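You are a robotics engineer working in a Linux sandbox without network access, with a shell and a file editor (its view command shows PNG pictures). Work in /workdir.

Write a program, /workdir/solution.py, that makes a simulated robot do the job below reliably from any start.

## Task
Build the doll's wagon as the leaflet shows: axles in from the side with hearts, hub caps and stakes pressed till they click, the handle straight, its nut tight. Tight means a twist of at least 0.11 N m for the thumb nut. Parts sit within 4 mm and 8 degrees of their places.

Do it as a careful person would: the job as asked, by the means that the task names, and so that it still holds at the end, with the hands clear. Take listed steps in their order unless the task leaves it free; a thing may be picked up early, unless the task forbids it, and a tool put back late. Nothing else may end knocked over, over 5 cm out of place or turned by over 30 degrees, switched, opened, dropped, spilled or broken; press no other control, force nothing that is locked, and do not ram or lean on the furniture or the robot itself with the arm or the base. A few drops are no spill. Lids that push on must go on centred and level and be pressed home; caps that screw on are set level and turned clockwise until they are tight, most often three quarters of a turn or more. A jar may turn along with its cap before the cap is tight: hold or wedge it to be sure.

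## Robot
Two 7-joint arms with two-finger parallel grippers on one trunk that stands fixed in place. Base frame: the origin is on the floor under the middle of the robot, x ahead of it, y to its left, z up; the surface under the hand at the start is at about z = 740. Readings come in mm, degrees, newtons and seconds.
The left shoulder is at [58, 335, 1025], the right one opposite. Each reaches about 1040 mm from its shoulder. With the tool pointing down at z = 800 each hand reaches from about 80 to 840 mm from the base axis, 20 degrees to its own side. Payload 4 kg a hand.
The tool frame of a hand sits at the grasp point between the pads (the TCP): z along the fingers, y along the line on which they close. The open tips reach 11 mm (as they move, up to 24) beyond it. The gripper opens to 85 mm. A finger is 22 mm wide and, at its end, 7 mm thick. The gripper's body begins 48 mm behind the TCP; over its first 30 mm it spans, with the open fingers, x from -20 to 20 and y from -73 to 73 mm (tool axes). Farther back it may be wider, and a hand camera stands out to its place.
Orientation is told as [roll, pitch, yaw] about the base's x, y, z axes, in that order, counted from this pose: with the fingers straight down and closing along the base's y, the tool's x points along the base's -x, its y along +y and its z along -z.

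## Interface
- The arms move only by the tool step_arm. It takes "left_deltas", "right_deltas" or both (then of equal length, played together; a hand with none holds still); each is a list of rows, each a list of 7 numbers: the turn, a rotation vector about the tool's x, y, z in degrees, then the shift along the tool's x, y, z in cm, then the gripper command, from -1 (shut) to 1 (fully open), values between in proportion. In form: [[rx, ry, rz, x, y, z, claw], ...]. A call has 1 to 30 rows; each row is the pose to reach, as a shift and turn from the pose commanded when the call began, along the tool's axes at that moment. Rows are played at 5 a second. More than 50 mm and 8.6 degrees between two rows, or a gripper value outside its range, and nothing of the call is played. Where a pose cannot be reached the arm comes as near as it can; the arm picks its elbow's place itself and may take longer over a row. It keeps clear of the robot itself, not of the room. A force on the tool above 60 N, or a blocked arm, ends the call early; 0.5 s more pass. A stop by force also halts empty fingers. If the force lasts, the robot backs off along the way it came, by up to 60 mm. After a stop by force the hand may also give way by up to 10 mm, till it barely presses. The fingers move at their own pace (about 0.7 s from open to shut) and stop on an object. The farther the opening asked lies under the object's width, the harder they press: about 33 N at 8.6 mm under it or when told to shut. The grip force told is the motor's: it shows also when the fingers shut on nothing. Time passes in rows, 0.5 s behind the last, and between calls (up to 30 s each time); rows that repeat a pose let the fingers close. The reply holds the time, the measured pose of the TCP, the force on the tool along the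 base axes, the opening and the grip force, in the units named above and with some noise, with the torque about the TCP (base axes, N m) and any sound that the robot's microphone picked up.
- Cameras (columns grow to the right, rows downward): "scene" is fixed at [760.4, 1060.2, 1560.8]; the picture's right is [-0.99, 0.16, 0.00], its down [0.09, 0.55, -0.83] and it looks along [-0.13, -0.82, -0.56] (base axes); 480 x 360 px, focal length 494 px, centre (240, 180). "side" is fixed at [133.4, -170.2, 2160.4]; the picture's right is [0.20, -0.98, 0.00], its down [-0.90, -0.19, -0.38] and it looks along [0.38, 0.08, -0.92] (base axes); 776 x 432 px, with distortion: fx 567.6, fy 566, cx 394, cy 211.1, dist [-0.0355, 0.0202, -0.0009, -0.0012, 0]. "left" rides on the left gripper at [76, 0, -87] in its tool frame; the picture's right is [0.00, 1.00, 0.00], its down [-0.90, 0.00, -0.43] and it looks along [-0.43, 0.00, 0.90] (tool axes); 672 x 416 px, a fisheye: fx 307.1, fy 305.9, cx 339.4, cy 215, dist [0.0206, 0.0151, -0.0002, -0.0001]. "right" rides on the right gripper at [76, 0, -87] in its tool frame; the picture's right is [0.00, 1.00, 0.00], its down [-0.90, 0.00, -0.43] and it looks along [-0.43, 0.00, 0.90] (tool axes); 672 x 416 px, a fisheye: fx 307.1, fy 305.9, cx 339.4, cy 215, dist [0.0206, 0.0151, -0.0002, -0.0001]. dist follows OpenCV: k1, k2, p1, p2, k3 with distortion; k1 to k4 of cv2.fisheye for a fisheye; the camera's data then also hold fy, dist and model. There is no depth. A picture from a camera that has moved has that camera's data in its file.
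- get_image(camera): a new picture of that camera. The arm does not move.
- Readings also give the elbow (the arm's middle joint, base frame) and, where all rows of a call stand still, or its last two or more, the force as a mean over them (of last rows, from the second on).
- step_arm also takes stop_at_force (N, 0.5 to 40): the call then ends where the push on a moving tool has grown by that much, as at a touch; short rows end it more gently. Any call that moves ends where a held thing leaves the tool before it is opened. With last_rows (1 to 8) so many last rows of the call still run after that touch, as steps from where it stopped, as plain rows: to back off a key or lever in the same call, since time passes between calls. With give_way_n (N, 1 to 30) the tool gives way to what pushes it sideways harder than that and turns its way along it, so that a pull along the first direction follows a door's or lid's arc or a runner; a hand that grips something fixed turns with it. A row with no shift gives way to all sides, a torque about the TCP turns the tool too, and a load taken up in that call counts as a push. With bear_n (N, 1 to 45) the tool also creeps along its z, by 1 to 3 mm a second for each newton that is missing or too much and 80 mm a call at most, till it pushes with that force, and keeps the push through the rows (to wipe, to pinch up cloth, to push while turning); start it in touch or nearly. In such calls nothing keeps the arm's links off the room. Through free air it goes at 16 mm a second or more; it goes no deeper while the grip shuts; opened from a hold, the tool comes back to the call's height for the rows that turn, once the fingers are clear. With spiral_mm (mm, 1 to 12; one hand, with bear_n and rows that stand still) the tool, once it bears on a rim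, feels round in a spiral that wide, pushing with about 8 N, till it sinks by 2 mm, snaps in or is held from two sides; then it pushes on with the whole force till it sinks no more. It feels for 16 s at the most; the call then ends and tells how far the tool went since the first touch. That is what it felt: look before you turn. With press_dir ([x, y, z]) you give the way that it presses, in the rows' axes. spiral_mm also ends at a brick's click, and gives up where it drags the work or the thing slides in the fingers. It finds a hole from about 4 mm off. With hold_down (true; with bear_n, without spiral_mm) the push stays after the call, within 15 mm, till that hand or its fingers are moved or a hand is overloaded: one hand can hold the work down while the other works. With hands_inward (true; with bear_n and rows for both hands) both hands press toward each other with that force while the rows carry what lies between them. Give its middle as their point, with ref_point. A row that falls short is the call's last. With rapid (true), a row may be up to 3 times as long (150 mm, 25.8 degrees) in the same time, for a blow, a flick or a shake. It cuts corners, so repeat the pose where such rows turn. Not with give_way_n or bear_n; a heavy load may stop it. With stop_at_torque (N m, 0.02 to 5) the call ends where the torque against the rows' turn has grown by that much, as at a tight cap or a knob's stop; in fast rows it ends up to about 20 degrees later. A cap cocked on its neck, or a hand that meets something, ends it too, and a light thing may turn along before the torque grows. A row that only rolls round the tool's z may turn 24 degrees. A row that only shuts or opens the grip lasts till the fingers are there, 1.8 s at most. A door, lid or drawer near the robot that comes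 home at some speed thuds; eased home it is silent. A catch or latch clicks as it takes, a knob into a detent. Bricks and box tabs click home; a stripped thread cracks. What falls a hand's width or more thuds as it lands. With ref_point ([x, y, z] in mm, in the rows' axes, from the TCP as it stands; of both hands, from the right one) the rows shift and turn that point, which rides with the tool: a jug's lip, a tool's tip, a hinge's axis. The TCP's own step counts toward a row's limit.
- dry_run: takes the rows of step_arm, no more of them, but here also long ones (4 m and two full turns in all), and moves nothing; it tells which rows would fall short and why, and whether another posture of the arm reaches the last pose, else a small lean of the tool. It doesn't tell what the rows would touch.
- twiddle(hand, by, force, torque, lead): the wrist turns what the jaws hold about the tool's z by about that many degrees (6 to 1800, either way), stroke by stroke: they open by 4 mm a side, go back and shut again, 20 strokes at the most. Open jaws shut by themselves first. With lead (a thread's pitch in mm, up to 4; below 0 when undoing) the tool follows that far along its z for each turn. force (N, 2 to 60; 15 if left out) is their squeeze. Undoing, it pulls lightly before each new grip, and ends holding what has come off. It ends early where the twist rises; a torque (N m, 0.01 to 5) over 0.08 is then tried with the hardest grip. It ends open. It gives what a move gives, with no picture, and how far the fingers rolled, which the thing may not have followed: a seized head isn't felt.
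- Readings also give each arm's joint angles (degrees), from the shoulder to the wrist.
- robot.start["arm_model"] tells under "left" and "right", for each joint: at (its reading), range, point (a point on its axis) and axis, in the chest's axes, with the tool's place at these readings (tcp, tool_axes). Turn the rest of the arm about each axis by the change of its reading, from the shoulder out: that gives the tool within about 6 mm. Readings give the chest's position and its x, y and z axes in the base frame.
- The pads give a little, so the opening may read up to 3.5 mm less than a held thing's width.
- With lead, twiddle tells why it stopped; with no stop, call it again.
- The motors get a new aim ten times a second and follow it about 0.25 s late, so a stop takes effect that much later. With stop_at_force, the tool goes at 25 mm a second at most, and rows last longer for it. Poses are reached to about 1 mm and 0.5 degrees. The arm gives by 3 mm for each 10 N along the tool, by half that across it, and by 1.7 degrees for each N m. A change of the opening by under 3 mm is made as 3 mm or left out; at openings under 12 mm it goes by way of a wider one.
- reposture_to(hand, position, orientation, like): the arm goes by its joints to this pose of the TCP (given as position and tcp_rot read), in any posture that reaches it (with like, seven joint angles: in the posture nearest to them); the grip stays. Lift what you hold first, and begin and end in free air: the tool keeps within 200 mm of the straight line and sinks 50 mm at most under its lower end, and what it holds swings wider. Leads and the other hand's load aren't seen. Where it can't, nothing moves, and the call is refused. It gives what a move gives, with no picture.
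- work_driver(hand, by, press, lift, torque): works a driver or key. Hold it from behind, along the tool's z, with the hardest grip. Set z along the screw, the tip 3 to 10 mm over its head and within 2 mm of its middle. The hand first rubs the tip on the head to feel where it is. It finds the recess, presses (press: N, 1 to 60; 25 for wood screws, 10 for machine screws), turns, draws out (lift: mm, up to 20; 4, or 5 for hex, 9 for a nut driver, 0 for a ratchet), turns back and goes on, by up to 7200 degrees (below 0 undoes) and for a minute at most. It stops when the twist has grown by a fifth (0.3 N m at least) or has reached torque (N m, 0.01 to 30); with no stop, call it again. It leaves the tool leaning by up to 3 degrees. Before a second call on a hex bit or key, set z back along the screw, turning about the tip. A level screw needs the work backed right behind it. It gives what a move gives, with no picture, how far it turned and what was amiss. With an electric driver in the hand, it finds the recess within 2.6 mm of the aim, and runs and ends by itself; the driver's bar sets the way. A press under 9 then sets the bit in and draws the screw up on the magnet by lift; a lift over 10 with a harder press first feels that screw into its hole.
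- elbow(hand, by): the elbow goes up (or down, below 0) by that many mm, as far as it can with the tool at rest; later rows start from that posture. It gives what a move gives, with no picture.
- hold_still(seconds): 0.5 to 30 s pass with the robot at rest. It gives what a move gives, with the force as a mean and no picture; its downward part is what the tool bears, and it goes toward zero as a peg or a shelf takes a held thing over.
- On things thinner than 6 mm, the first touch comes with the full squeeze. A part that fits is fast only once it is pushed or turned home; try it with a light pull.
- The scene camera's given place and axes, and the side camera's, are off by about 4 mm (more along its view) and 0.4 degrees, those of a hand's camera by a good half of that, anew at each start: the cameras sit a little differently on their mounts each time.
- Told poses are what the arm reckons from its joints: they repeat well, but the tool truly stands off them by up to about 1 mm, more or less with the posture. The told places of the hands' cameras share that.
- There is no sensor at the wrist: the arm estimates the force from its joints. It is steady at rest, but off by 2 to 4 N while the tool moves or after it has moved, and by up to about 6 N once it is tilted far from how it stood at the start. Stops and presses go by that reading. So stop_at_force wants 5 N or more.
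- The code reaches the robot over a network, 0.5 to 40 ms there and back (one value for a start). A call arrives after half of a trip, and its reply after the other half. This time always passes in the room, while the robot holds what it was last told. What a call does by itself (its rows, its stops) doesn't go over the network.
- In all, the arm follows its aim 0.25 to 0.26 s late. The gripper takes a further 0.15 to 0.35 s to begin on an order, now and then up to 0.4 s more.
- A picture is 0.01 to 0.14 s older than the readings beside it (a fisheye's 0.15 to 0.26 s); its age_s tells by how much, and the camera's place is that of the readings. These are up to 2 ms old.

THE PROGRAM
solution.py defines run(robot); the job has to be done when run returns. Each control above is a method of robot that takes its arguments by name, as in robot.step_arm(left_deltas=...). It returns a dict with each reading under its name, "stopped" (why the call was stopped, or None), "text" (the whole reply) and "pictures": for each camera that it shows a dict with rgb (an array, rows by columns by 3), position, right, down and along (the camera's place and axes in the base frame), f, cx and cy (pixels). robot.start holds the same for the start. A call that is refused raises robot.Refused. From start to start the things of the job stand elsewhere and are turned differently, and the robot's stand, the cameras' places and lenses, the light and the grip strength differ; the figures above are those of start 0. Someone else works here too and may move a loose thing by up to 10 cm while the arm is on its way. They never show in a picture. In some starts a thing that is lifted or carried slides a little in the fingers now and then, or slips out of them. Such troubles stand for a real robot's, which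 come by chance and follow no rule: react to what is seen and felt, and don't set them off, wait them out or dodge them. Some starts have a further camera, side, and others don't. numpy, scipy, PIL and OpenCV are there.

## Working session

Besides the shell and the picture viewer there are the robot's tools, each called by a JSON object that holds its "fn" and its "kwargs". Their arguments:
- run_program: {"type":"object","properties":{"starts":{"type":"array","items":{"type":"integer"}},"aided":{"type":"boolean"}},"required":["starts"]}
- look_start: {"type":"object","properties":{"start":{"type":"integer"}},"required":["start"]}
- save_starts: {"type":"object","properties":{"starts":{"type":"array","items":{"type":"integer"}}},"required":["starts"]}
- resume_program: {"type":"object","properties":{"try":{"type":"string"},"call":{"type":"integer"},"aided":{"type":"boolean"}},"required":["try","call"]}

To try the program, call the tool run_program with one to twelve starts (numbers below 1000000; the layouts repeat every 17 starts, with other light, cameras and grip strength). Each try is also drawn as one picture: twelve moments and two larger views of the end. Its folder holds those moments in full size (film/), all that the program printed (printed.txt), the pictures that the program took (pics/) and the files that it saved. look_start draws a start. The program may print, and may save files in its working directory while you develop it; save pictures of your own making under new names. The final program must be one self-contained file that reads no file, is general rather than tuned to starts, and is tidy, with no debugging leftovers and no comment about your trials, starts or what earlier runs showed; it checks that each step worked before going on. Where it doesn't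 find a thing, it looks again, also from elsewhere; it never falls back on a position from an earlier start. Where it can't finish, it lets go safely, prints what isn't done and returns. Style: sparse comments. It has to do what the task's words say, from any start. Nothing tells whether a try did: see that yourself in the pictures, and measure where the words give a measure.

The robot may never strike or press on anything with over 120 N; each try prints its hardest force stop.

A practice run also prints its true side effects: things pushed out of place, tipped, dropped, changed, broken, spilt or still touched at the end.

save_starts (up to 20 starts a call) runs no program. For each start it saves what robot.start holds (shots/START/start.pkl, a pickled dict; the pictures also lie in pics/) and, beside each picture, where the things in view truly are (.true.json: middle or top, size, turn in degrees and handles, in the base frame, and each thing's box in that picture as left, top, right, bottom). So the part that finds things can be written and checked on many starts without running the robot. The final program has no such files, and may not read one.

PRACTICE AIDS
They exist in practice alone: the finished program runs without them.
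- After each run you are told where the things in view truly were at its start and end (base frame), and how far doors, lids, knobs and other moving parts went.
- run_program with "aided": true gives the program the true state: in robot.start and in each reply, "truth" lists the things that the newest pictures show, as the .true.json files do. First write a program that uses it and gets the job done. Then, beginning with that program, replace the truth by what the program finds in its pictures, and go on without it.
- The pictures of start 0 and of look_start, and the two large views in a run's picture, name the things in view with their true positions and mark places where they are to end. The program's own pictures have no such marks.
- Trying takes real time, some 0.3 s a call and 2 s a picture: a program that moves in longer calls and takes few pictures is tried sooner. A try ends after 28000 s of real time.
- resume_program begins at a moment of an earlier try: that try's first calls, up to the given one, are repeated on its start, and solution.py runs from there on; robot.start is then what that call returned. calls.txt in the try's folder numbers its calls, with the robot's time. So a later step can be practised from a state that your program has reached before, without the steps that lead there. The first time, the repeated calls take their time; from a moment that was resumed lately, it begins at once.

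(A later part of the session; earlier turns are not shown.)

```bash
cd /workdir && sed -n '/^\[497/,$p' runs/021*/log.txt | sed 's/  */ /g' | cut -c1-200
```

```text
[497 825s] step_ l 3 [479.5 -1. 781.6] w 24.0 F [-0.6 2.6 -0.5] q [ 5 59 -5 110 -90 55 166] 
[498 829s] step_ l 21 [ 479.5 -13.6 1005.7] w 24.0 F [ 0.7 0.3 -1.6] q [ 56 39 29 61 -11 88 58] 
[498 829s] None
[499 829s] TRUE doll wagon body [479.0, -49.0, 877.0] 90.0 111
[500 831s] step_ l 6 [ 479.5 -13.1 1045.7] w 24.0 F [-0.3 0.3 -3.2] q [ 55 39 29 54 -11 95 58] 
[501 831s] TRUE doll wagon body [479.0, -48.0, 917.0] 90.0 111
[502 834s] step_ r 10 [ 399.3 -360.2 999.8] w 50.3 F [ 1.1 1.3 -0.3] q [ 0 7 7 108 -1 65 -6] 
[503 838s] step_ l 17 [ 479.8 -66.4 1046. ] w 24.0 F [ 1.1 0.3 -3.1] q [ 54 47 43 41 -34 106 -28] 
[504 841s] repos l 0 [ 480.2 -66.9 1044.7] w 24.0 F [ 0.5 1.3 -2.7] q [ 40 45 0 40 -6 101 -41] 
[505 844s] step_ l 17 [ 480.3 -120. 1043.7] w 24.0 F [ 0.4 1.1 -2.6] q [ 51 40 18 50 -17 86 -128] 
[506 844s] TRUE doll wagon body [481.0, -91.0, 913.0] -91.0 108
[507 846s] step_ l 7 [ 480.6 -116. 1038.4] w 24.0 F [ 0.3 0.5 -4.2] q [ 41 30 10 76 -34 61 -110] 
[508 846s] TRUE doll wagon body [481.0, -138.0, 906.0] 93.0 86
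[510 848s] fit#101 body on left q=0.83 moved [-7.8 -0.1 3.9] [ 0.1 -4.4 0. ] at [ 481.1 -137.3 906.3]
[511 849s] step_ l 4 [ 480.3 -115.6 1016.1] w 24.0 F [ 0.3 2.3 -3.1] q [ 40 30 9 79 -35 58 -108] 
[512 851s] step_ l 8 [ 480.5 -115.9 1007.3] w 24.0 F [-0.7 2. -2.6] q [ 40 31 9 80 -35 57 -107] {'stop_at_force': 6} 
[512 851s] down None [-0.7 2. -2.6]
[513 851s] TRUE doll wagon body [480.0, -138.0, 875.0] 92.0 86
[513 851s] MARK stand real 49
[514 856s] step_ l 11 [479.5 -3. 978.6] w 24.0 F [-1.7 1.9 -3.4] q [ 8 30 -4 107 -70 56 -52] {'stop_at_force': 15} 
[514 856s] None [-1.7 1.9 -3.4]
[515 856s] TRUE doll wagon body [480.0, -69.0, 863.0] 91.0 67
[516 859s] step_ l 10 [479.6 -3.2 933.8] w 24.0 F [-1.1 2.4 0.2] q [ 9 34 -5 108 -71 51 -48] 
[516 859s] None [-1.1 2.4 0.2] 24.0
[517 859s] TRUE doll wagon body [480.0, -104.0, 845.0] 91.0 44
[518 861s] step_ l 10 [479.3 -3.4 857.8] w 24.0 F [-0.4 2.2 -0.4] q [ 10 42 -5 110 -76 44 -40] 
[518 861s] None [-0.4 2.2 -0.4] 24.0
[519 861s] TRUE doll wagon body [480.0, -126.0, 812.0] 91.0 18
[520 864s] step_ l 9 [479.7 -3.9 786.6] w 24.0 F [-1.5 2.8 3.2] q [ 11 50 -6 109 -82 39 -31] 
[520 864s] None [-1.5 2.8 3.2] 24.0
[521 864s] TRUE doll wagon body [481.0, -128.0, 783.0] 90.0 3
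[522 865s] step_ l 3 [479.6 -3.6 785.8] w 50.3 F [-1.9 2.1 -0.4] q [ 11 50 -6 109 -82 39 -30] 
[523 867s] step_ l 6 [479.4 42.3 832.2] w 50.3 F [-0.3 1.6 -0.6] q [ 7 43 -3 112 -73 44 -36] 
[525 868s] fit#102 body on - q=0.25 moved [ 0.3 16.9 -0. ] [ 0. -0. -0.2] at [ 480.7 -118.1 784.2]
[526 868s] TRUE doll wagon body [481.0, -127.0, 782.0] 90.0 0
[526 868s] TRUE wagon wheel [543.0, -101.0, 768.0] -90.0 90
[526 868s] TRUE wagon wheel [545.0, -225.0, 768.0] -90.0 90
[526 868s] TRUE wagon wheel [417.0, -100.0, 768.0] -90.0 90
[526 868s] TRUE wagon wheel [417.0, -226.0, 768.0] -90.0 90
[526 868s] MARK up real 63
```

```bash
cd /workdir && ls -la . src dev && wc -l src/* dev/* && cat build.sh
```

```text
.:
total 112
drwxr-xr-x 10 agent agent  4096 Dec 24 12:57 .
drwxr-xr-x 22 root  root   4096 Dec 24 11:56 ..
drwxr-xr-x  2 agent agent  4096 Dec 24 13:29 __pycache__
-rwxr-xr-x  1 agent agent   193 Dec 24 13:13 build.sh
drwxr-xr-x  2 agent agent  4096 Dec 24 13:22 dev
-rwxr-xr-x  1 agent agent   277 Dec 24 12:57 lg
drwxr-xr-x  2 agent agent  4096 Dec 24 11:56 pics
drwxr-xr-x 26 agent agent  4096 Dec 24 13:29 runs
drwxr-xr-x 27 agent agent  4096 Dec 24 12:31 shots
-rw-r--r--  1 agent agent 58929 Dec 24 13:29 solution.py
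drwxr-xr-x  2 agent agent  4096 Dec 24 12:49 src
drwxr-xr-x  3 agent agent  4096 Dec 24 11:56 start0
drwxr-xr-x  2 agent agent  4096 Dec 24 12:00 v
-rw-r--r--  1 agent agent   873 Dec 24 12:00 view.py

dev:
total 144
drwxr-xr-x  2 agent agent 4096 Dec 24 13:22 .
drwxr-xr-x 10 agent agent 4096 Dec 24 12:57 ..
-rw-r--r--  1 agent agent 4134 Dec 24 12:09 ba.py
-rw-r--r--  1 agent agent 1605 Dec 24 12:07 base0.py
-rw-r--r--  1 agent agent  721 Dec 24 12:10 cal.pkl
-rw-r--r--  1 agent agent  721 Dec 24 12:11 cal2.pkl
-rw-r--r--  1 agent agent  108 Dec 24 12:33 feat.py
-rw-r--r--  1 agent agent 1689 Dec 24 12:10 fing.py
-rw-r--r--  1 agent agent 1226 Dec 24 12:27 m2.py
-rw-r--r--  1 agent agent  691 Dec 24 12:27 m3.py
-rw-r--r--  1 agent agent 1708 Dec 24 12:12 meas.py
-rw-r--r--  1 agent agent 3235 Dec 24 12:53 off.py
-rw-r--r--  1 agent agent  114 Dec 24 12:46 sub.py
-rw-r--r--  1 agent agent  661 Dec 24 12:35 t1.py
-rw-r--r--  1 agent agent 1561 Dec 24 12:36 t2.py
-rw-r--r--  1 agent agent 1052 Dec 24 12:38 t3.py
-rw-r--r--  1 agent agent 2307 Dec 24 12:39 t4.py
-rw-r--r--  1 agent agent 1291 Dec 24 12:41 t5.py
-rw-r--r--  1 agent agent  353 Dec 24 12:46 t6.py
-rw-r--r--  1 agent agent  303 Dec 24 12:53 t7.py
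-rw-r--r--  1 agent agent 4147 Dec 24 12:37 things0.pkl
-rw-r--r--  1 agent agent 4147 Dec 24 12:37 things4.pkl
-rw-r--r--  1 agent agent 4147 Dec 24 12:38 things9.pkl
-rw-r--r--  1 agent agent 5030 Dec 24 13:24 wrap.py
-rw-r--r--  1 agent agent  405 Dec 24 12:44 x1.py
-rw-r--r--  1 agent agent 3371 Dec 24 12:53 x2.py
-rw-r--r--  1 agent agent 3025 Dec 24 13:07 x3.py
-rw-r--r--  1 agent agent  122 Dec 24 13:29 x4.py
-rw-r--r--  1 agent agent  820 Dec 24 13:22 x5.py
-rw-r--r--  1 agent agent 7341 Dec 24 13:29 xlib.py

src:
total 64
drwxr-xr-x  2 agent agent  4096 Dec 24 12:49 .
drwxr-xr-x 10 agent agent  4096 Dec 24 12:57 ..
-rw-r--r--  1 agent agent  5936 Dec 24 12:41 a_geom.py
-rw-r--r--  1 agent agent 16768 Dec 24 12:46 b_vision.py
-rw-r--r--  1 agent agent  5642 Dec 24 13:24 c_arm.py
-rw-r--r--  1 agent agent 10551 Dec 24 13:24 d_rig.py
-rw-r--r--  1 agent agent  3624 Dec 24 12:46 e_find.py
-rw-r--r--  1 agent agent  3915 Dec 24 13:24 f_handle.py
   154 src/a_geom.py
   327 src/b_vision.py
   120 src/c_arm.py
   213 src/d_rig.py
    64 src/e_find.py
    88 src/f_handle.py
    75 dev/ba.py
    33 dev/base0.py
     7 dev/cal.pkl
     6 dev/cal2.pkl
     2 dev/feat.py
    26 dev/fing.py
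    21 dev/m2.py
     9 dev/m3.py
    23 dev/meas.py
    56 dev/off.py
     2 dev/sub.py
    11 dev/t1.py
    26 dev/t2.py
    14 dev/t3.py
    29 dev/t4.py
    18 dev/t5.py
     6 dev/t6.py
     5 dev/t7.py
    13 dev/things0.pkl
     4 dev/things4.pkl
     4 dev/things9.pkl
    94 dev/wrap.py
     7 dev/x1.py
    48 dev/x2.py
    43 dev/x3.py
     4 dev/x4.py
    12 dev/x5.py
    99 dev/xlib.py
  1663 total
#!/bin/bash
cd /workdir
if [ -n "$1" ]; then cat src/[a-y]_*.py dev/wrap.py "$@" > solution.py; else cat src/[a-z]_*.py > solution.py; fi
python3 -m py_compile solution.py && wc -l solution.py
```

```bash
cd /workdir && cat src/a_geom.py src/b_vision.py
```

```text
"""Builds the doll's wagon with two arms and their hand cameras. Lengths in mm, angles in degrees."""
import itertools

import cv2
import numpy as np
from scipy.spatial import ConvexHull
from scipy.spatial.transform import Rotation

TABLE = 740.0
X, Y, Z = np.eye(3)
inv, norm = np.linalg.inv, np.linalg.norm


class Trouble(Exception):
    """A step did not work."""


# ---------------------------------------------------------------- poses

def shift(x=0.0, y=0.0, z=0.0):
    T = np.eye(4)
    T[:3, 3] = x, y, z
    return T


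def turn(vector):
    T = np.eye(4)
    T[:3, :3] = cv2.Rodrigues(np.radians(np.asarray(vector, float)))[0]
    return T


def turn_of(T):
    return Rotation.from_matrix(T[:3, :3]).as_rotvec(degrees=True)


def unit(v):
    return v / (norm(v, axis=-1, keepdims=True) + 1e-12)


def frame(origin, z, x):
    """The pose with this z axis and with its x axis as near to x as can be."""
    T = shift(*origin)
    T[:3, 2] = unit(np.asarray(z, float))
    T[:3, 1] = unit(np.cross(T[:3, 2], x))
    T[:3, 0] = np.cross(T[:3, 1], T[:3, 2])
    return T


def put(T, points):
    return np.asarray(points, float) @ T[:3, :3].T + T[:3, 3]


def about(point, T):
    return shift(*point) @ T @ shift(*-np.asarray(point, float))


def level(x, y, yaw, z=TABLE):
    return shift(x, y, z) @ turn(Z * yaw)


def heading(v):
    return np.degrees(np.arctan2(v[1], v[0]))


def angle(a, b):
    return np.degrees(np.arccos(np.clip(unit(a) @ unit(b), -1, 1)))


def wrap(degrees):
    return (degrees + 180) % 360 - 180


def between(A, B, s):
    D = inv(A) @ B
    return A @ shift(*D[:3, 3] * s) @ turn(turn_of(D) * s)


# ---------------------------------------------------------------- shapes

class Solid:
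    """A convex piece. Paint (a hole, a disc) is only seen, never touched."""

    def __init__(self, points, colour=None, paint=False):
        points = np.asarray(points, float)
        hull = ConvexHull(points)
        self.colour, self.paint = colour, paint
        self.corners = points[hull.vertices]
        self.planes = hull.equations[np.unique(hull.equations.round(3), axis=0, return_index=True)[1]]
        self.centre = (points.min(0) + points.max(0)) / 2
        self.radius = norm(points - self.centre, axis=1).max()
        step = max(5.0, self.radius / 9)
        edges = {tuple(sorted(e)) for t in hull.simplices for e in itertools.combinations(t, 2)}
        skin = np.vstack([np.linspace(points[i], points[j], int(norm(points[i] - points[j]) / step) + 2)
                          for i, j in sorted(edges)])
        skin = skin[np.argsort(-norm(skin - self.centre, axis=1), kind="stable")]
        self.skin = skin[np.unique(np.round((skin - self.centre) / step), axis=0, return_index=True)[1]]

    def distance(self, points):
        return (points @ self.planes[:, :3].T + self.planes[:, 3]).max(-1)


def box(xs, ys, zs, colour=None, bevel=0.0):
    corners = np.array(list(itertools.product(xs, ys, zs)), float)
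    inward = np.sign(corners.mean(0) - corners) * bevel
    return Solid(np.vstack([corners + inward * (1 - e) for e in np.eye(3)]), colour)


def lathe(profile, colour=None, at=np.eye(4), sides=24, **more):
    """A solid round the z axis of `at`, from (z, radius) pairs."""
    a = np.arange(sides) * 2 * np.pi / sides
    return Solid(put(at, [(r * c, r * s, z) for z, r in profile for c, s in zip(np.cos(a), np.sin(a))]),
                 colour, **more)


def spot(point, normal, radius, colour="hole", proud=0.2):
    at = frame(point, normal, np.roll(normal, 1))
    return lathe([(proud - 0.05, radius), (proud, radius)], colour, at, paint=True)


def rail(length, colour):
    return [box((-length / 2, length / 2), (-11, 11), (0, 10), colour, 0.8)] + [
        spot((s * (length / 2 - 13), 0, z), n, 5.5) for s in (-1, 1) for z, n in ((10, Z), (0, -Z))]


AXLES = (62, -62)                       # the body's frame: deck top, x to the tongue, z up when on its wheels
AXLE_DEPTH, HALF_WIDTH, STUD = -44, 55, (142, 0, -30)
CORNERS = [(-87, 42), (-87, -42), (87, 42), (87, -42)]
SHAFT = 151

# Axles, caps and stakes have their origin at the leading end and go in along their z.
SHAPES = {
    "body": [box((-100, 100), (-55, 55), (-10, 0), "red", 0.8), box((73, 172), (-12, 12), (-40, -30), "wood", 0.6),
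             lathe([(0, 3), (25, 3)], "steel", shift(*STUD), 12)]
            + [box((x - 11, x + 11), (-55, 55), (-56, -10), "wood", 0.6) for x in AXLES]
            + [spot((x, s * 55, AXLE_DEPTH), s * Y, 3.5) for x in AXLES for s in (-1, 1)]
            + [spot((x, y, 0), Z, 3.7) for x, y in CORNERS],
    "wheel": [lathe([(-7, 26.5), (-5.5, 28), (5.5, 28), (7, 26.5)], "black", sides=32)]
             + [spot(s * 7 * Z, s * Z, 19.75, "yellow") for s in (-1, 1)]
             + [spot(s * 7 * Z, s * Z, 5, proud=0.4) for s in (-1, 1)],
    "axle": [lathe([(-SHAFT, 3), (-2, 3), (0, 1.5)], "pale", sides=16),
             lathe([(-SHAFT - 12, 8), (-SHAFT - 11, 9), (-SHAFT, 9)], "white")],
    "cap": [lathe([(-13, 7.3), (-11, 8.8), (0, 8.8)], "blue"), spot((0, 0, 0), Z, 3.7)],
    "stake": [lathe([(-9, 3.5), (-2, 3.5), (0, 1.8)], "wood", sides=16), lathe([(-21, 8.5), (-9, 8.5)], "wood"),
              lathe([(-48, 3), (-46, 4.9), (-21, 4.9)], "wood", sides=16)],
    "long rail": rail(200, "white"),
    "short rail": rail(110, "blue"),
    "handle": [box((-11, 90), (-11, 11), (0, 9), "red", 0.8), box((87, 101), (-24, 24), (0, 9), "red", 1.2),
               spot((0, 0, 9), Z, 4.4), spot((0, 0, 0), -Z, 4.4)],
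    "nut": [lathe([(0, 10.5), (1.5, 11.9), (12.5, 11.9), (14, 10.5)], "brass"), spot((0, 0, 14), Z, 4)],
    "rack": [box((-49, 49), (-74, 74), (0, 16), "brown")],
    "cradle": [box((-60, 60), (-40, 40), (0, 6), "brown")]
              + [box((x - 4.5, x + 4.5), (-40, 40), (6, 23), "brown") for x in (-45, 45)],
    "block": [box((-20, 20), (-80, 80), (0, 20), "brown")] + [spot((0, y, 20), Z, 3.7) for y in (-60, -20, 20, 60)],
}


class Thing:
    """A part or fixture. Its pose T counts from what it is on: the room, a hand or another thing."""

    def __init__(self, kind, T, on=None, solids=None):
        self.kind, self.T, self.on = kind, T, on
        self.solids = solids or SHAPES[kind]
        corners = np.vstack([s.corners for s in self.solids])
        self.centre = (corners.min(0) + corners.max(0)) / 2

    def base(self, view=None):
        return np.eye(4) if self.on is None else self.on.pose(view)

    def pose(self, view=None):
        return self.base(view) @ self.T

    def middle(self):
        return put(self.pose(), self.centre)

    def move_to(self, on):
        T = self.pose()
        self.on = on
        self.T = inv(self.base()) @ T

    def rides(self, other):
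        return self is other or self.on is other or isinstance(self.on, Thing) and self.on.rides(other)

    def pieces(self, view=None):
        T = self.pose(view)
        return [(s, T) for s in self.solids]


def first_hit(origin, rays, pieces):
    """For each ray the index of the nearest piece it meets (-1 for none) and the distance."""
    who, depth = np.full(len(rays), -1), np.full(len(rays), np.inf)
    for i, (solid, T) in enumerate(pieces):
        start = (origin - T[:3, 3]) @ T[:3, :3]
        local = rays @ T[:3, :3]
        to = solid.centre - start
        near = np.flatnonzero(to @ to - (local @ to) ** 2 < solid.radius ** 2)
        if len(near):
            slope = local[near] @ solid.planes[:, :3].T + 1e-12
            t = -(solid.planes[:, :3] @ start + solid.planes[:, 3]) / slope
            enter, leave = np.where(slope < 0, t, -np.inf).max(1), np.where(slope > 0, t, np.inf).min(1)
            hit = (enter < leave) & (enter > 0) & (enter < depth[near])
            who[near[hit]], depth[near[hit]] = i, enter[hit]
    return who, depth


def separation(pieces, others, enough=40.0):
    """The smallest gap between two sets of pieces, up to `enough`; negative where they overlap."""
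    pieces, others = ([p for p in group if not p[0].paint] for group in (pieces, others))
    if not pieces or not others:
        return enough
    centres = np.array([put(T, s.centre) for s, T in pieces])
    radii = np.array([s.radius for s, _ in pieces])
    for b, B in others:
        back = inv(B)
        bound = b.distance(put(back, centres)) - radii
        for i in np.argsort(bound):
            if bound[i] >= enough:
                break
            a, A = pieces[i]
            enough = min(enough, b.distance(put(back @ A, a.skin)).min())
            if b.radius < 200:
                enough = min(enough, a.distance(put(inv(A) @ B, b.skin)).min())
    return enough


# ---------------------------------------------------------------- seeing

def ramp(x, low, high):
    return np.clip((x - low) / (high - low), 0, 1)


def sample(image, uv):
    uv = uv.astype(np.float32)
    return cv2.remap(image, uv[..., 0], uv[..., 1], cv2.INTER_LINEAR, borderMode=cv2.BORDER_REPLICATE)


class View:
    """A hand camera's picture, balanced so that the table is a neutral 1."""

    def __init__(self, hand, picture, hands):
        self.hand = hand
        self.tools = {h: h.T for h in hands}
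        self.arms = [piece for h in hands for piece in h.pieces()]
        self.focal = np.array([picture["f"], picture["fy"]])
        self.centre = np.array([picture["cx"], picture["cy"]])
        self.bend = np.r_[np.asarray(picture["dist"])[3::-1], 1]
        rgb = np.asarray(picture["rgb"], np.float32)
        self.size = np.array(rgb.shape[1::-1])
        few = cv2.blur(rgb, (5, 5))[::4, ::4].reshape(-1, 3) + 1
        few = few[few.sum(1) > np.percentile(few.sum(1), 50)]
        tint = few / few.mean(1, keepdims=True)
        if hand.tint is None:
            hand.tint = np.median(tint, 0)
        plain = norm(tint - hand.tint, axis=1) < 0.1
        white = np.median(few[plain], 0) if plain.sum() > 300 else hand.tint * np.median(few.mean(1))
        self.rgb = (rgb / white).astype(np.float32)
        self.maps = {}

    def pose(self):
        return self.tools[self.hand] @ self.hand.mount

    def lens(self, points):
        r = norm(points[..., :2], axis=-1, keepdims=True) + 1e-9
        t = np.arctan2(r, points[..., 2:])
        return points[..., :2] / r * t * np.polyval(self.bend, np.minimum(t * t, 2)) * self.focal + self.centre

    def project(self, points):
        return self.lens(put(inv(self.pose()), points))

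    def rays(self, uv):
        xy = (uv - self.centre) / self.focal
        t = r = norm(xy, axis=-1, keepdims=True) + 1e-9
        for _ in range(6):
            t = r / np.polyval(self.bend, t * t)
        return np.concatenate([xy / r * np.sin(t), np.cos(t)], -1) @ self.pose()[:3, :3].T

    def holds(self, uv, margin=4):
        inside = ((uv > margin) & (uv < self.size - 1 - margin)).all(-1)
        return inside & (norm(uv - self.centre, axis=-1) < 0.48 * self.size[0])

    def likeness(self, colour):
        if colour not in self.maps:
            soft = cv2.GaussianBlur(self.rgb, (0, 0), 0.7) + 0.04
            r, g, b = np.log(soft).transpose(2, 0, 1)
            value = soft.max(2)
            red = ramp(r - g - 0.5 * (g - b), 0.45, 0.95)
            warm = (g - b - 0.3 * np.maximum(r - g, 0)) * (1 - red)
            if colour == "hole":
                image = -np.log(value) / 0.7
            elif colour == "dot":
                image = ramp(value / cv2.morphologyEx(value, cv2.MORPH_CLOSE, np.ones((25, 25))), 0.8, 0.35)
            elif colour == "white":
                around = cv2.medianBlur(np.clip(value * 150, 0, 255).astype(np.uint8), 81) / np.float32(150)
                image = ramp(soft.min(2) / (around + 0.01), 0.85, 1.12)
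            else:
                image = {"red": red, "blue": ramp(b - r, 0.25, 0.8), "wood": ramp(warm, 0.08, 0.28),
                         "pale": ramp(warm, 0.05, 0.2) * ramp(warm, 0.55, 0.35) * ramp(value, 0.4, 0.8),
                         "brown": ramp(warm, 0.25, 0.45) * ramp(r - g, 0.12, 0.25),
                         "brass": ramp(warm, 0.35, 0.75), "yellow": ramp(2 * g - b - r, 0.35, 0.8),
                         "black": ramp(value, 0.55, 0.3) * ramp(warm, 0.35, 0.15) * (1 - red),
                         }.get(colour, 0 * red)
            self.maps[colour] = image.astype(np.float32)
        return self.maps[colour]

    def covered(self, pieces):
        """The mask of the pixels that these pieces fill."""
        mask = np.zeros(self.size[::-1], np.uint8)
        for solid, T in (p for p in pieces if p[0].colour):
            points = put(inv(self.pose()) @ T, solid.skin)
            uv = self.lens(points[unit(points)[:, 2] > 0.2])
            if len(uv) > 2:
                cv2.fillConvexPoly(mask, cv2.convexHull(uv.astype(np.int32)), 1)
        return cv2.dilate(mask, np.ones((7, 7)))

    def outline(self, solid, T):
        """Points round the solid's silhouette (its own frame), their pixels and the outward normals."""
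        seen = inv(self.pose()) @ T
        corners = put(seen, solid.corners)
        flat = corners @ frame((0, 0, 0), put(seen, solid.centre), X + 0.01 * Y)[:3, :3]
        flat = flat[:, :2] / np.maximum(flat[:, 2:], 1)
        ring = cv2.convexHull(flat.astype(np.float32) * 1000, returnPoints=False)[:, 0]
        ring = np.r_[ring, ring[0]]
        run = np.r_[0, np.cumsum(norm(np.diff(unit(corners[ring]), axis=0), axis=1))] * self.focal[0]
        count = int(np.clip(run[-1] / 3, 12, 160))
        at = (np.arange(count) + 0.5) * run[-1] / count
        points, ahead = (np.stack([np.interp(at + d, run, c) for c in solid.corners[ring].T], 1) for d in (0, 0.2))
        uv = self.lens(put(seen, points))
        along = unit(self.lens(put(seen, ahead)) - uv)
        return points, uv, np.stack([along[:, 1], -along[:, 0]], 1)

    def edges(self, thing, scene, reach):
        """Where the picture has the thing's outline: points, normals, matched offsets, found flags, solids."""
        T, origin = thing.pose(self), self.pose()[:3, 3]
        own = [s for s in thing.solids if s.colour not in ("white", "steel")]
        pieces = [(s, T) for s in own] + [(s, T) for s in thing.solids if s not in own]
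        pieces += [p for p in scene + self.arms if p[0].colour]
        rings = [self.outline(s, T) for s in own]
        index = np.concatenate([np.full(len(r[0]), i) for i, r in enumerate(rings)])
        points, uv, out = (np.vstack(part) for part in zip(*rings))
        probes = self.rays(np.vstack([uv - 0.8 * out, uv + 2.5 * out]))
        who, depth = (a.reshape(2, -1) for a in first_hit(origin, probes, pieces))
        colours = np.array([s.colour for s, _ in pieces] + ["table"])
        inner, outer = colours[index], colours[who[1]]
        paint = np.array([s.paint for s in own])[index]
        clear = (depth[1] > norm(put(T, points) - origin, axis=1) - 3) & (inner != outer)
        clear &= (inner != "black") | (outer != "finger")
        keep = (who[0] == index) & clear & self.holds(uv) & (~paint | (who[1] >= 0) & (who[1] < len(thing.solids)))
        points, uv, out, index, inner, outer = (a[keep] for a in (points, uv, out, index, inner, outer))
        if not len(points):
            return points, out, np.zeros(0), np.zeros(0, bool), index

        t = np.arange(-reach - 1.5, reach + 1.6, 0.5)
        line = uv[:, None] + t[:, None] * out[:, None]
        profile = np.zeros(line.shape[:2])
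        for colour in set(inner):
            profile[inner == colour] = sample(self.likeness(colour), line[inner == colour])
        for colour in set(outer) & {"red", "yellow", "black"}:
            some = (outer == colour) & (inner != "hole")
            if some.any():
                profile[some] = (profile[some] - sample(self.likeness(colour), line[some])) * 0.6
        step = np.minimum(profile[:, :-6] - profile[:, 6:], 1.5)
        best = (step * (1 - 0.4 * (t[3:-3] / reach) ** 2)).argmax(1)
        offset = t[3:-3][best]
        found = step[np.arange(len(best)), best] > 0.3
        for _ in range(2):
            rgb = sample(self.rgb, uv[:, None] + (offset[:, None] + np.linspace(-2, 2, 9))[..., None] * out[:, None])
            span = rgb[:, :1] - rgb[:, -1:]
            share = np.clip(((rgb - rgb[:, -1:]) * span).sum(2) / ((span * span).sum(2) + 1e-6), 0, 1)
            offset = offset + np.clip((share.sum(1) - 4.5) * 0.5, -0.8, 0.8)
        return points, out, (uv * out).sum(1) + offset, found, index


FLAT = (15, 15, 0, 0, 0, 10)
FREE = (10, 10, 10, 15, 15, 15)


def fit(things, views, others, give=FLAT, reach=8, tune=False):
    """Moves the things till their outlines match the views; `give` is how far each may go along and about
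    the axes of what it is on. With `tune` the camera's mount moves too. Returns the share matched of each."""
    sigma = np.r_[np.tile(give, len(things)), np.array([3, 3, 3, 0.5, 0.5, 0.5]) * tune] + 1e-6
    total = np.zeros(len(sigma))
    for width in (reach, max(reach / 2, 3), 3, 2):
        marks = [(i, v, *v.edges(t, [p for o in others if o is not t for p in o.pieces(v)], width))
                 for i, t in enumerate(things) for v in views]
        for tolerance in (0.7 * width, 0.45 * width, 0.3 * width):
            H, g = np.diag(sigma ** -2), -total * sigma ** -2
            hits, counts = np.zeros(len(things)), np.zeros(len(things))
            for i, view, points, out, target, found, index in marks:
                thing = things[i]
                to_camera = inv(view.pose()) @ thing.base(view)
                placed = put(thing.T, points)
                seen = put(to_camera, placed)
                now = (view.lens(seen) * out).sum(1)
                slope = np.stack([(view.lens(seen + 0.1 * e) * out).sum(1) - now for e in np.eye(3)], 1) / 0.1
                pull = slope @ to_camera[:3, :3]
                J = np.hstack([pull, np.radians(np.cross(placed - put(thing.T, thing.centre), pull)),
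                               -slope, -np.radians(np.cross(seen, slope))])
                error = target - now
                sharp = np.array([3.0 if s.paint else 1.0 for s in thing.solids if s.colour not in ("white", "steel")])
                weight = found * sharp[index] / (1 + (error / tolerance) ** 2) ** 2 / 2
                slots = np.r_[6 * i:6 * i + 6, -6:0]
                H[np.ix_(slots, slots)] += J.T @ (J * weight[:, None])
                g[slots] += J.T @ (weight * error)
                hits[i] += (found & (abs(error) < 1.3)).sum()
                counts[i] += len(found)
            step = np.linalg.solve(H, g)
            total += step
            for thing, d in zip(things, step.reshape(-1, 6)):
                thing.T = shift(*d[:3]) @ about(put(thing.T, thing.centre), turn(d[3:])) @ thing.T
            if tune:
                views[0].hand.mount = views[0].hand.mount @ shift(*step[-6:-3]) @ turn(step[-3:])
    return hits / np.maximum(counts, 15)


# How each kind lies: its pose over a spot of the table, the colours to look for at their heights, the turns to try.
STANDING = turn(Y * 90)
WHEEL_SLOTS = [shift(x, y, 34) @ STANDING for x in (-28, 28) for y in (-40, 40)]
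AXLE_SLOTS = [shift(86.5, y, 21) @ STANDING for y in (-22, 22)]
LIES = {
    "body": (turn(X * 180), {"red": 10, "wood": 50}, range(0, 360, 4)),
    "rack": (shift(), {"brown": 16, "black": 52}, range(0, 180, 4)),
    "cradle": (shift(), {"brown": 12, "pale": 23}, range(0, 360, 3)),
    "block": (shift(), {"brown": 18, "dot": 20}, range(0, 180, 3)),
    "long rail": (shift(), {"white": 10, "dot": 10}, np.arange(0, 180, 1.5)),
    "short rail": (shift(), {"blue": 7}, range(0, 180, 4)),
    "handle": (shift(-45), {"red": 6}, range(0, 360, 5)),
    "nut": (shift(), {"brass": 9}, [0]),
    "cap": (turn(X * 180), {"blue": 8}, [0]),
    "stake": (shift(23.8, 0, 10.8) @ turn(Y * 82), {"wood": 9}, range(0, 360, 12)),
}
CONTENTS = {"rack": [("wheel", T) for T in WHEEL_SLOTS], "cradle": [("axle", T) for T in AXLE_SLOTS]}
CELL = 2.0


def from_above(views, colour, height, corner, shape, blockers):
    """A map of the colour's likeness at that height over the table, merged from the views."""
    grid = np.dstack([*(np.indices(shape) * CELL + np.reshape(corner, (2, 1, 1))), np.full(shape, TABLE + height)])
    total, weights = np.zeros(shape), np.full(shape, 1e-4)
    for view in views:
        uv = view.project(grid)
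        away = view.pose()[:3, 3] - grid
        far = norm(away, axis=2)
        hidden = view.covered(view.arms + [p for t in blockers for p in t.pieces(view)])
        weight = view.holds(uv) * (sample(hidden, uv) == 0) * (away[..., 2] / far) ** 3 * (300 / far) ** 2
        total += weight * sample(view.likeness(colour), uv)
        weights += weight
    return (total / weights).astype(np.float32)


def stencil(pieces, colour, yaw):
    """Positive where the pieces show the colour from above, negative round that."""
    half = int(max(norm(put(T, s.corners)[:, :2], axis=1).max() for s, T in pieces) / CELL) + 7
    mask = np.zeros((2 * half + 1,) * 2, np.uint8)
    for solid, T in sorted(pieces, key=lambda p: put(p[1], p[0].corners)[:, 2].max()):
        xy = put(turn(Z * yaw) @ T, solid.corners)[:, 1::-1] / CELL + half
        shows = solid.colour == {"dot": "hole"}.get(colour, colour)
        cv2.fillConvexPoly(mask, cv2.convexHull((xy * 16).astype(np.int32)), int(shows), shift=4)
    inner = cv2.erode(mask, np.ones((3, 3))) + 0.3 * mask
    ring = cv2.dilate(mask, cv2.getStructuringElement(cv2.MORPH_ELLIPSE, (9, 9))) - mask
    return (inner / inner.sum() - ring / ring.sum()).astype(np.float32)


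def search(kind, views, low, high, blockers=(), most=6):
    """The best matches of a kind between two corners of the table, as (score, pose)."""
    lie, colours, yaws = LIES[kind]
    pieces = [(s, lie) for s in SHAPES[kind]] + [(s, T) for k, T in CONTENTS.get(kind, []) for s in SHAPES[k]]
    pad = len(stencil(pieces, next(iter(colours)), 0)) // 2
    corner = np.asarray(low, float) - pad * CELL
    shape = tuple((np.subtract(high, low) / CELL).astype(int) + 2 * pad + 1)
    maps = {c: from_above(views, c, h, corner, shape, blockers) for c, h in colours.items()}
    best, best_yaw = np.zeros(np.subtract(shape, 2 * pad)), np.zeros(np.subtract(shape, 2 * pad))
    for yaw in yaws:
        parts = [np.maximum(cv2.matchTemplate(maps[c], stencil(pieces, c, yaw), cv2.TM_CCORR), 0) for c in colours]
        score = np.prod(parts, 0) ** (1 / len(parts))
        best_yaw[score > best] = yaw
        best = np.maximum(best, score)
    found = []
    for _ in range(most):
        i, j = np.unravel_index(best.argmax(), best.shape)
        found.append((best[i, j], level(low[0] + i * CELL, low[1] + j * CELL, best_yaw[i, j]) @ lie))
        cv2.circle(best, (int(j), int(i)), 9, 0, -1)
    return found
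```

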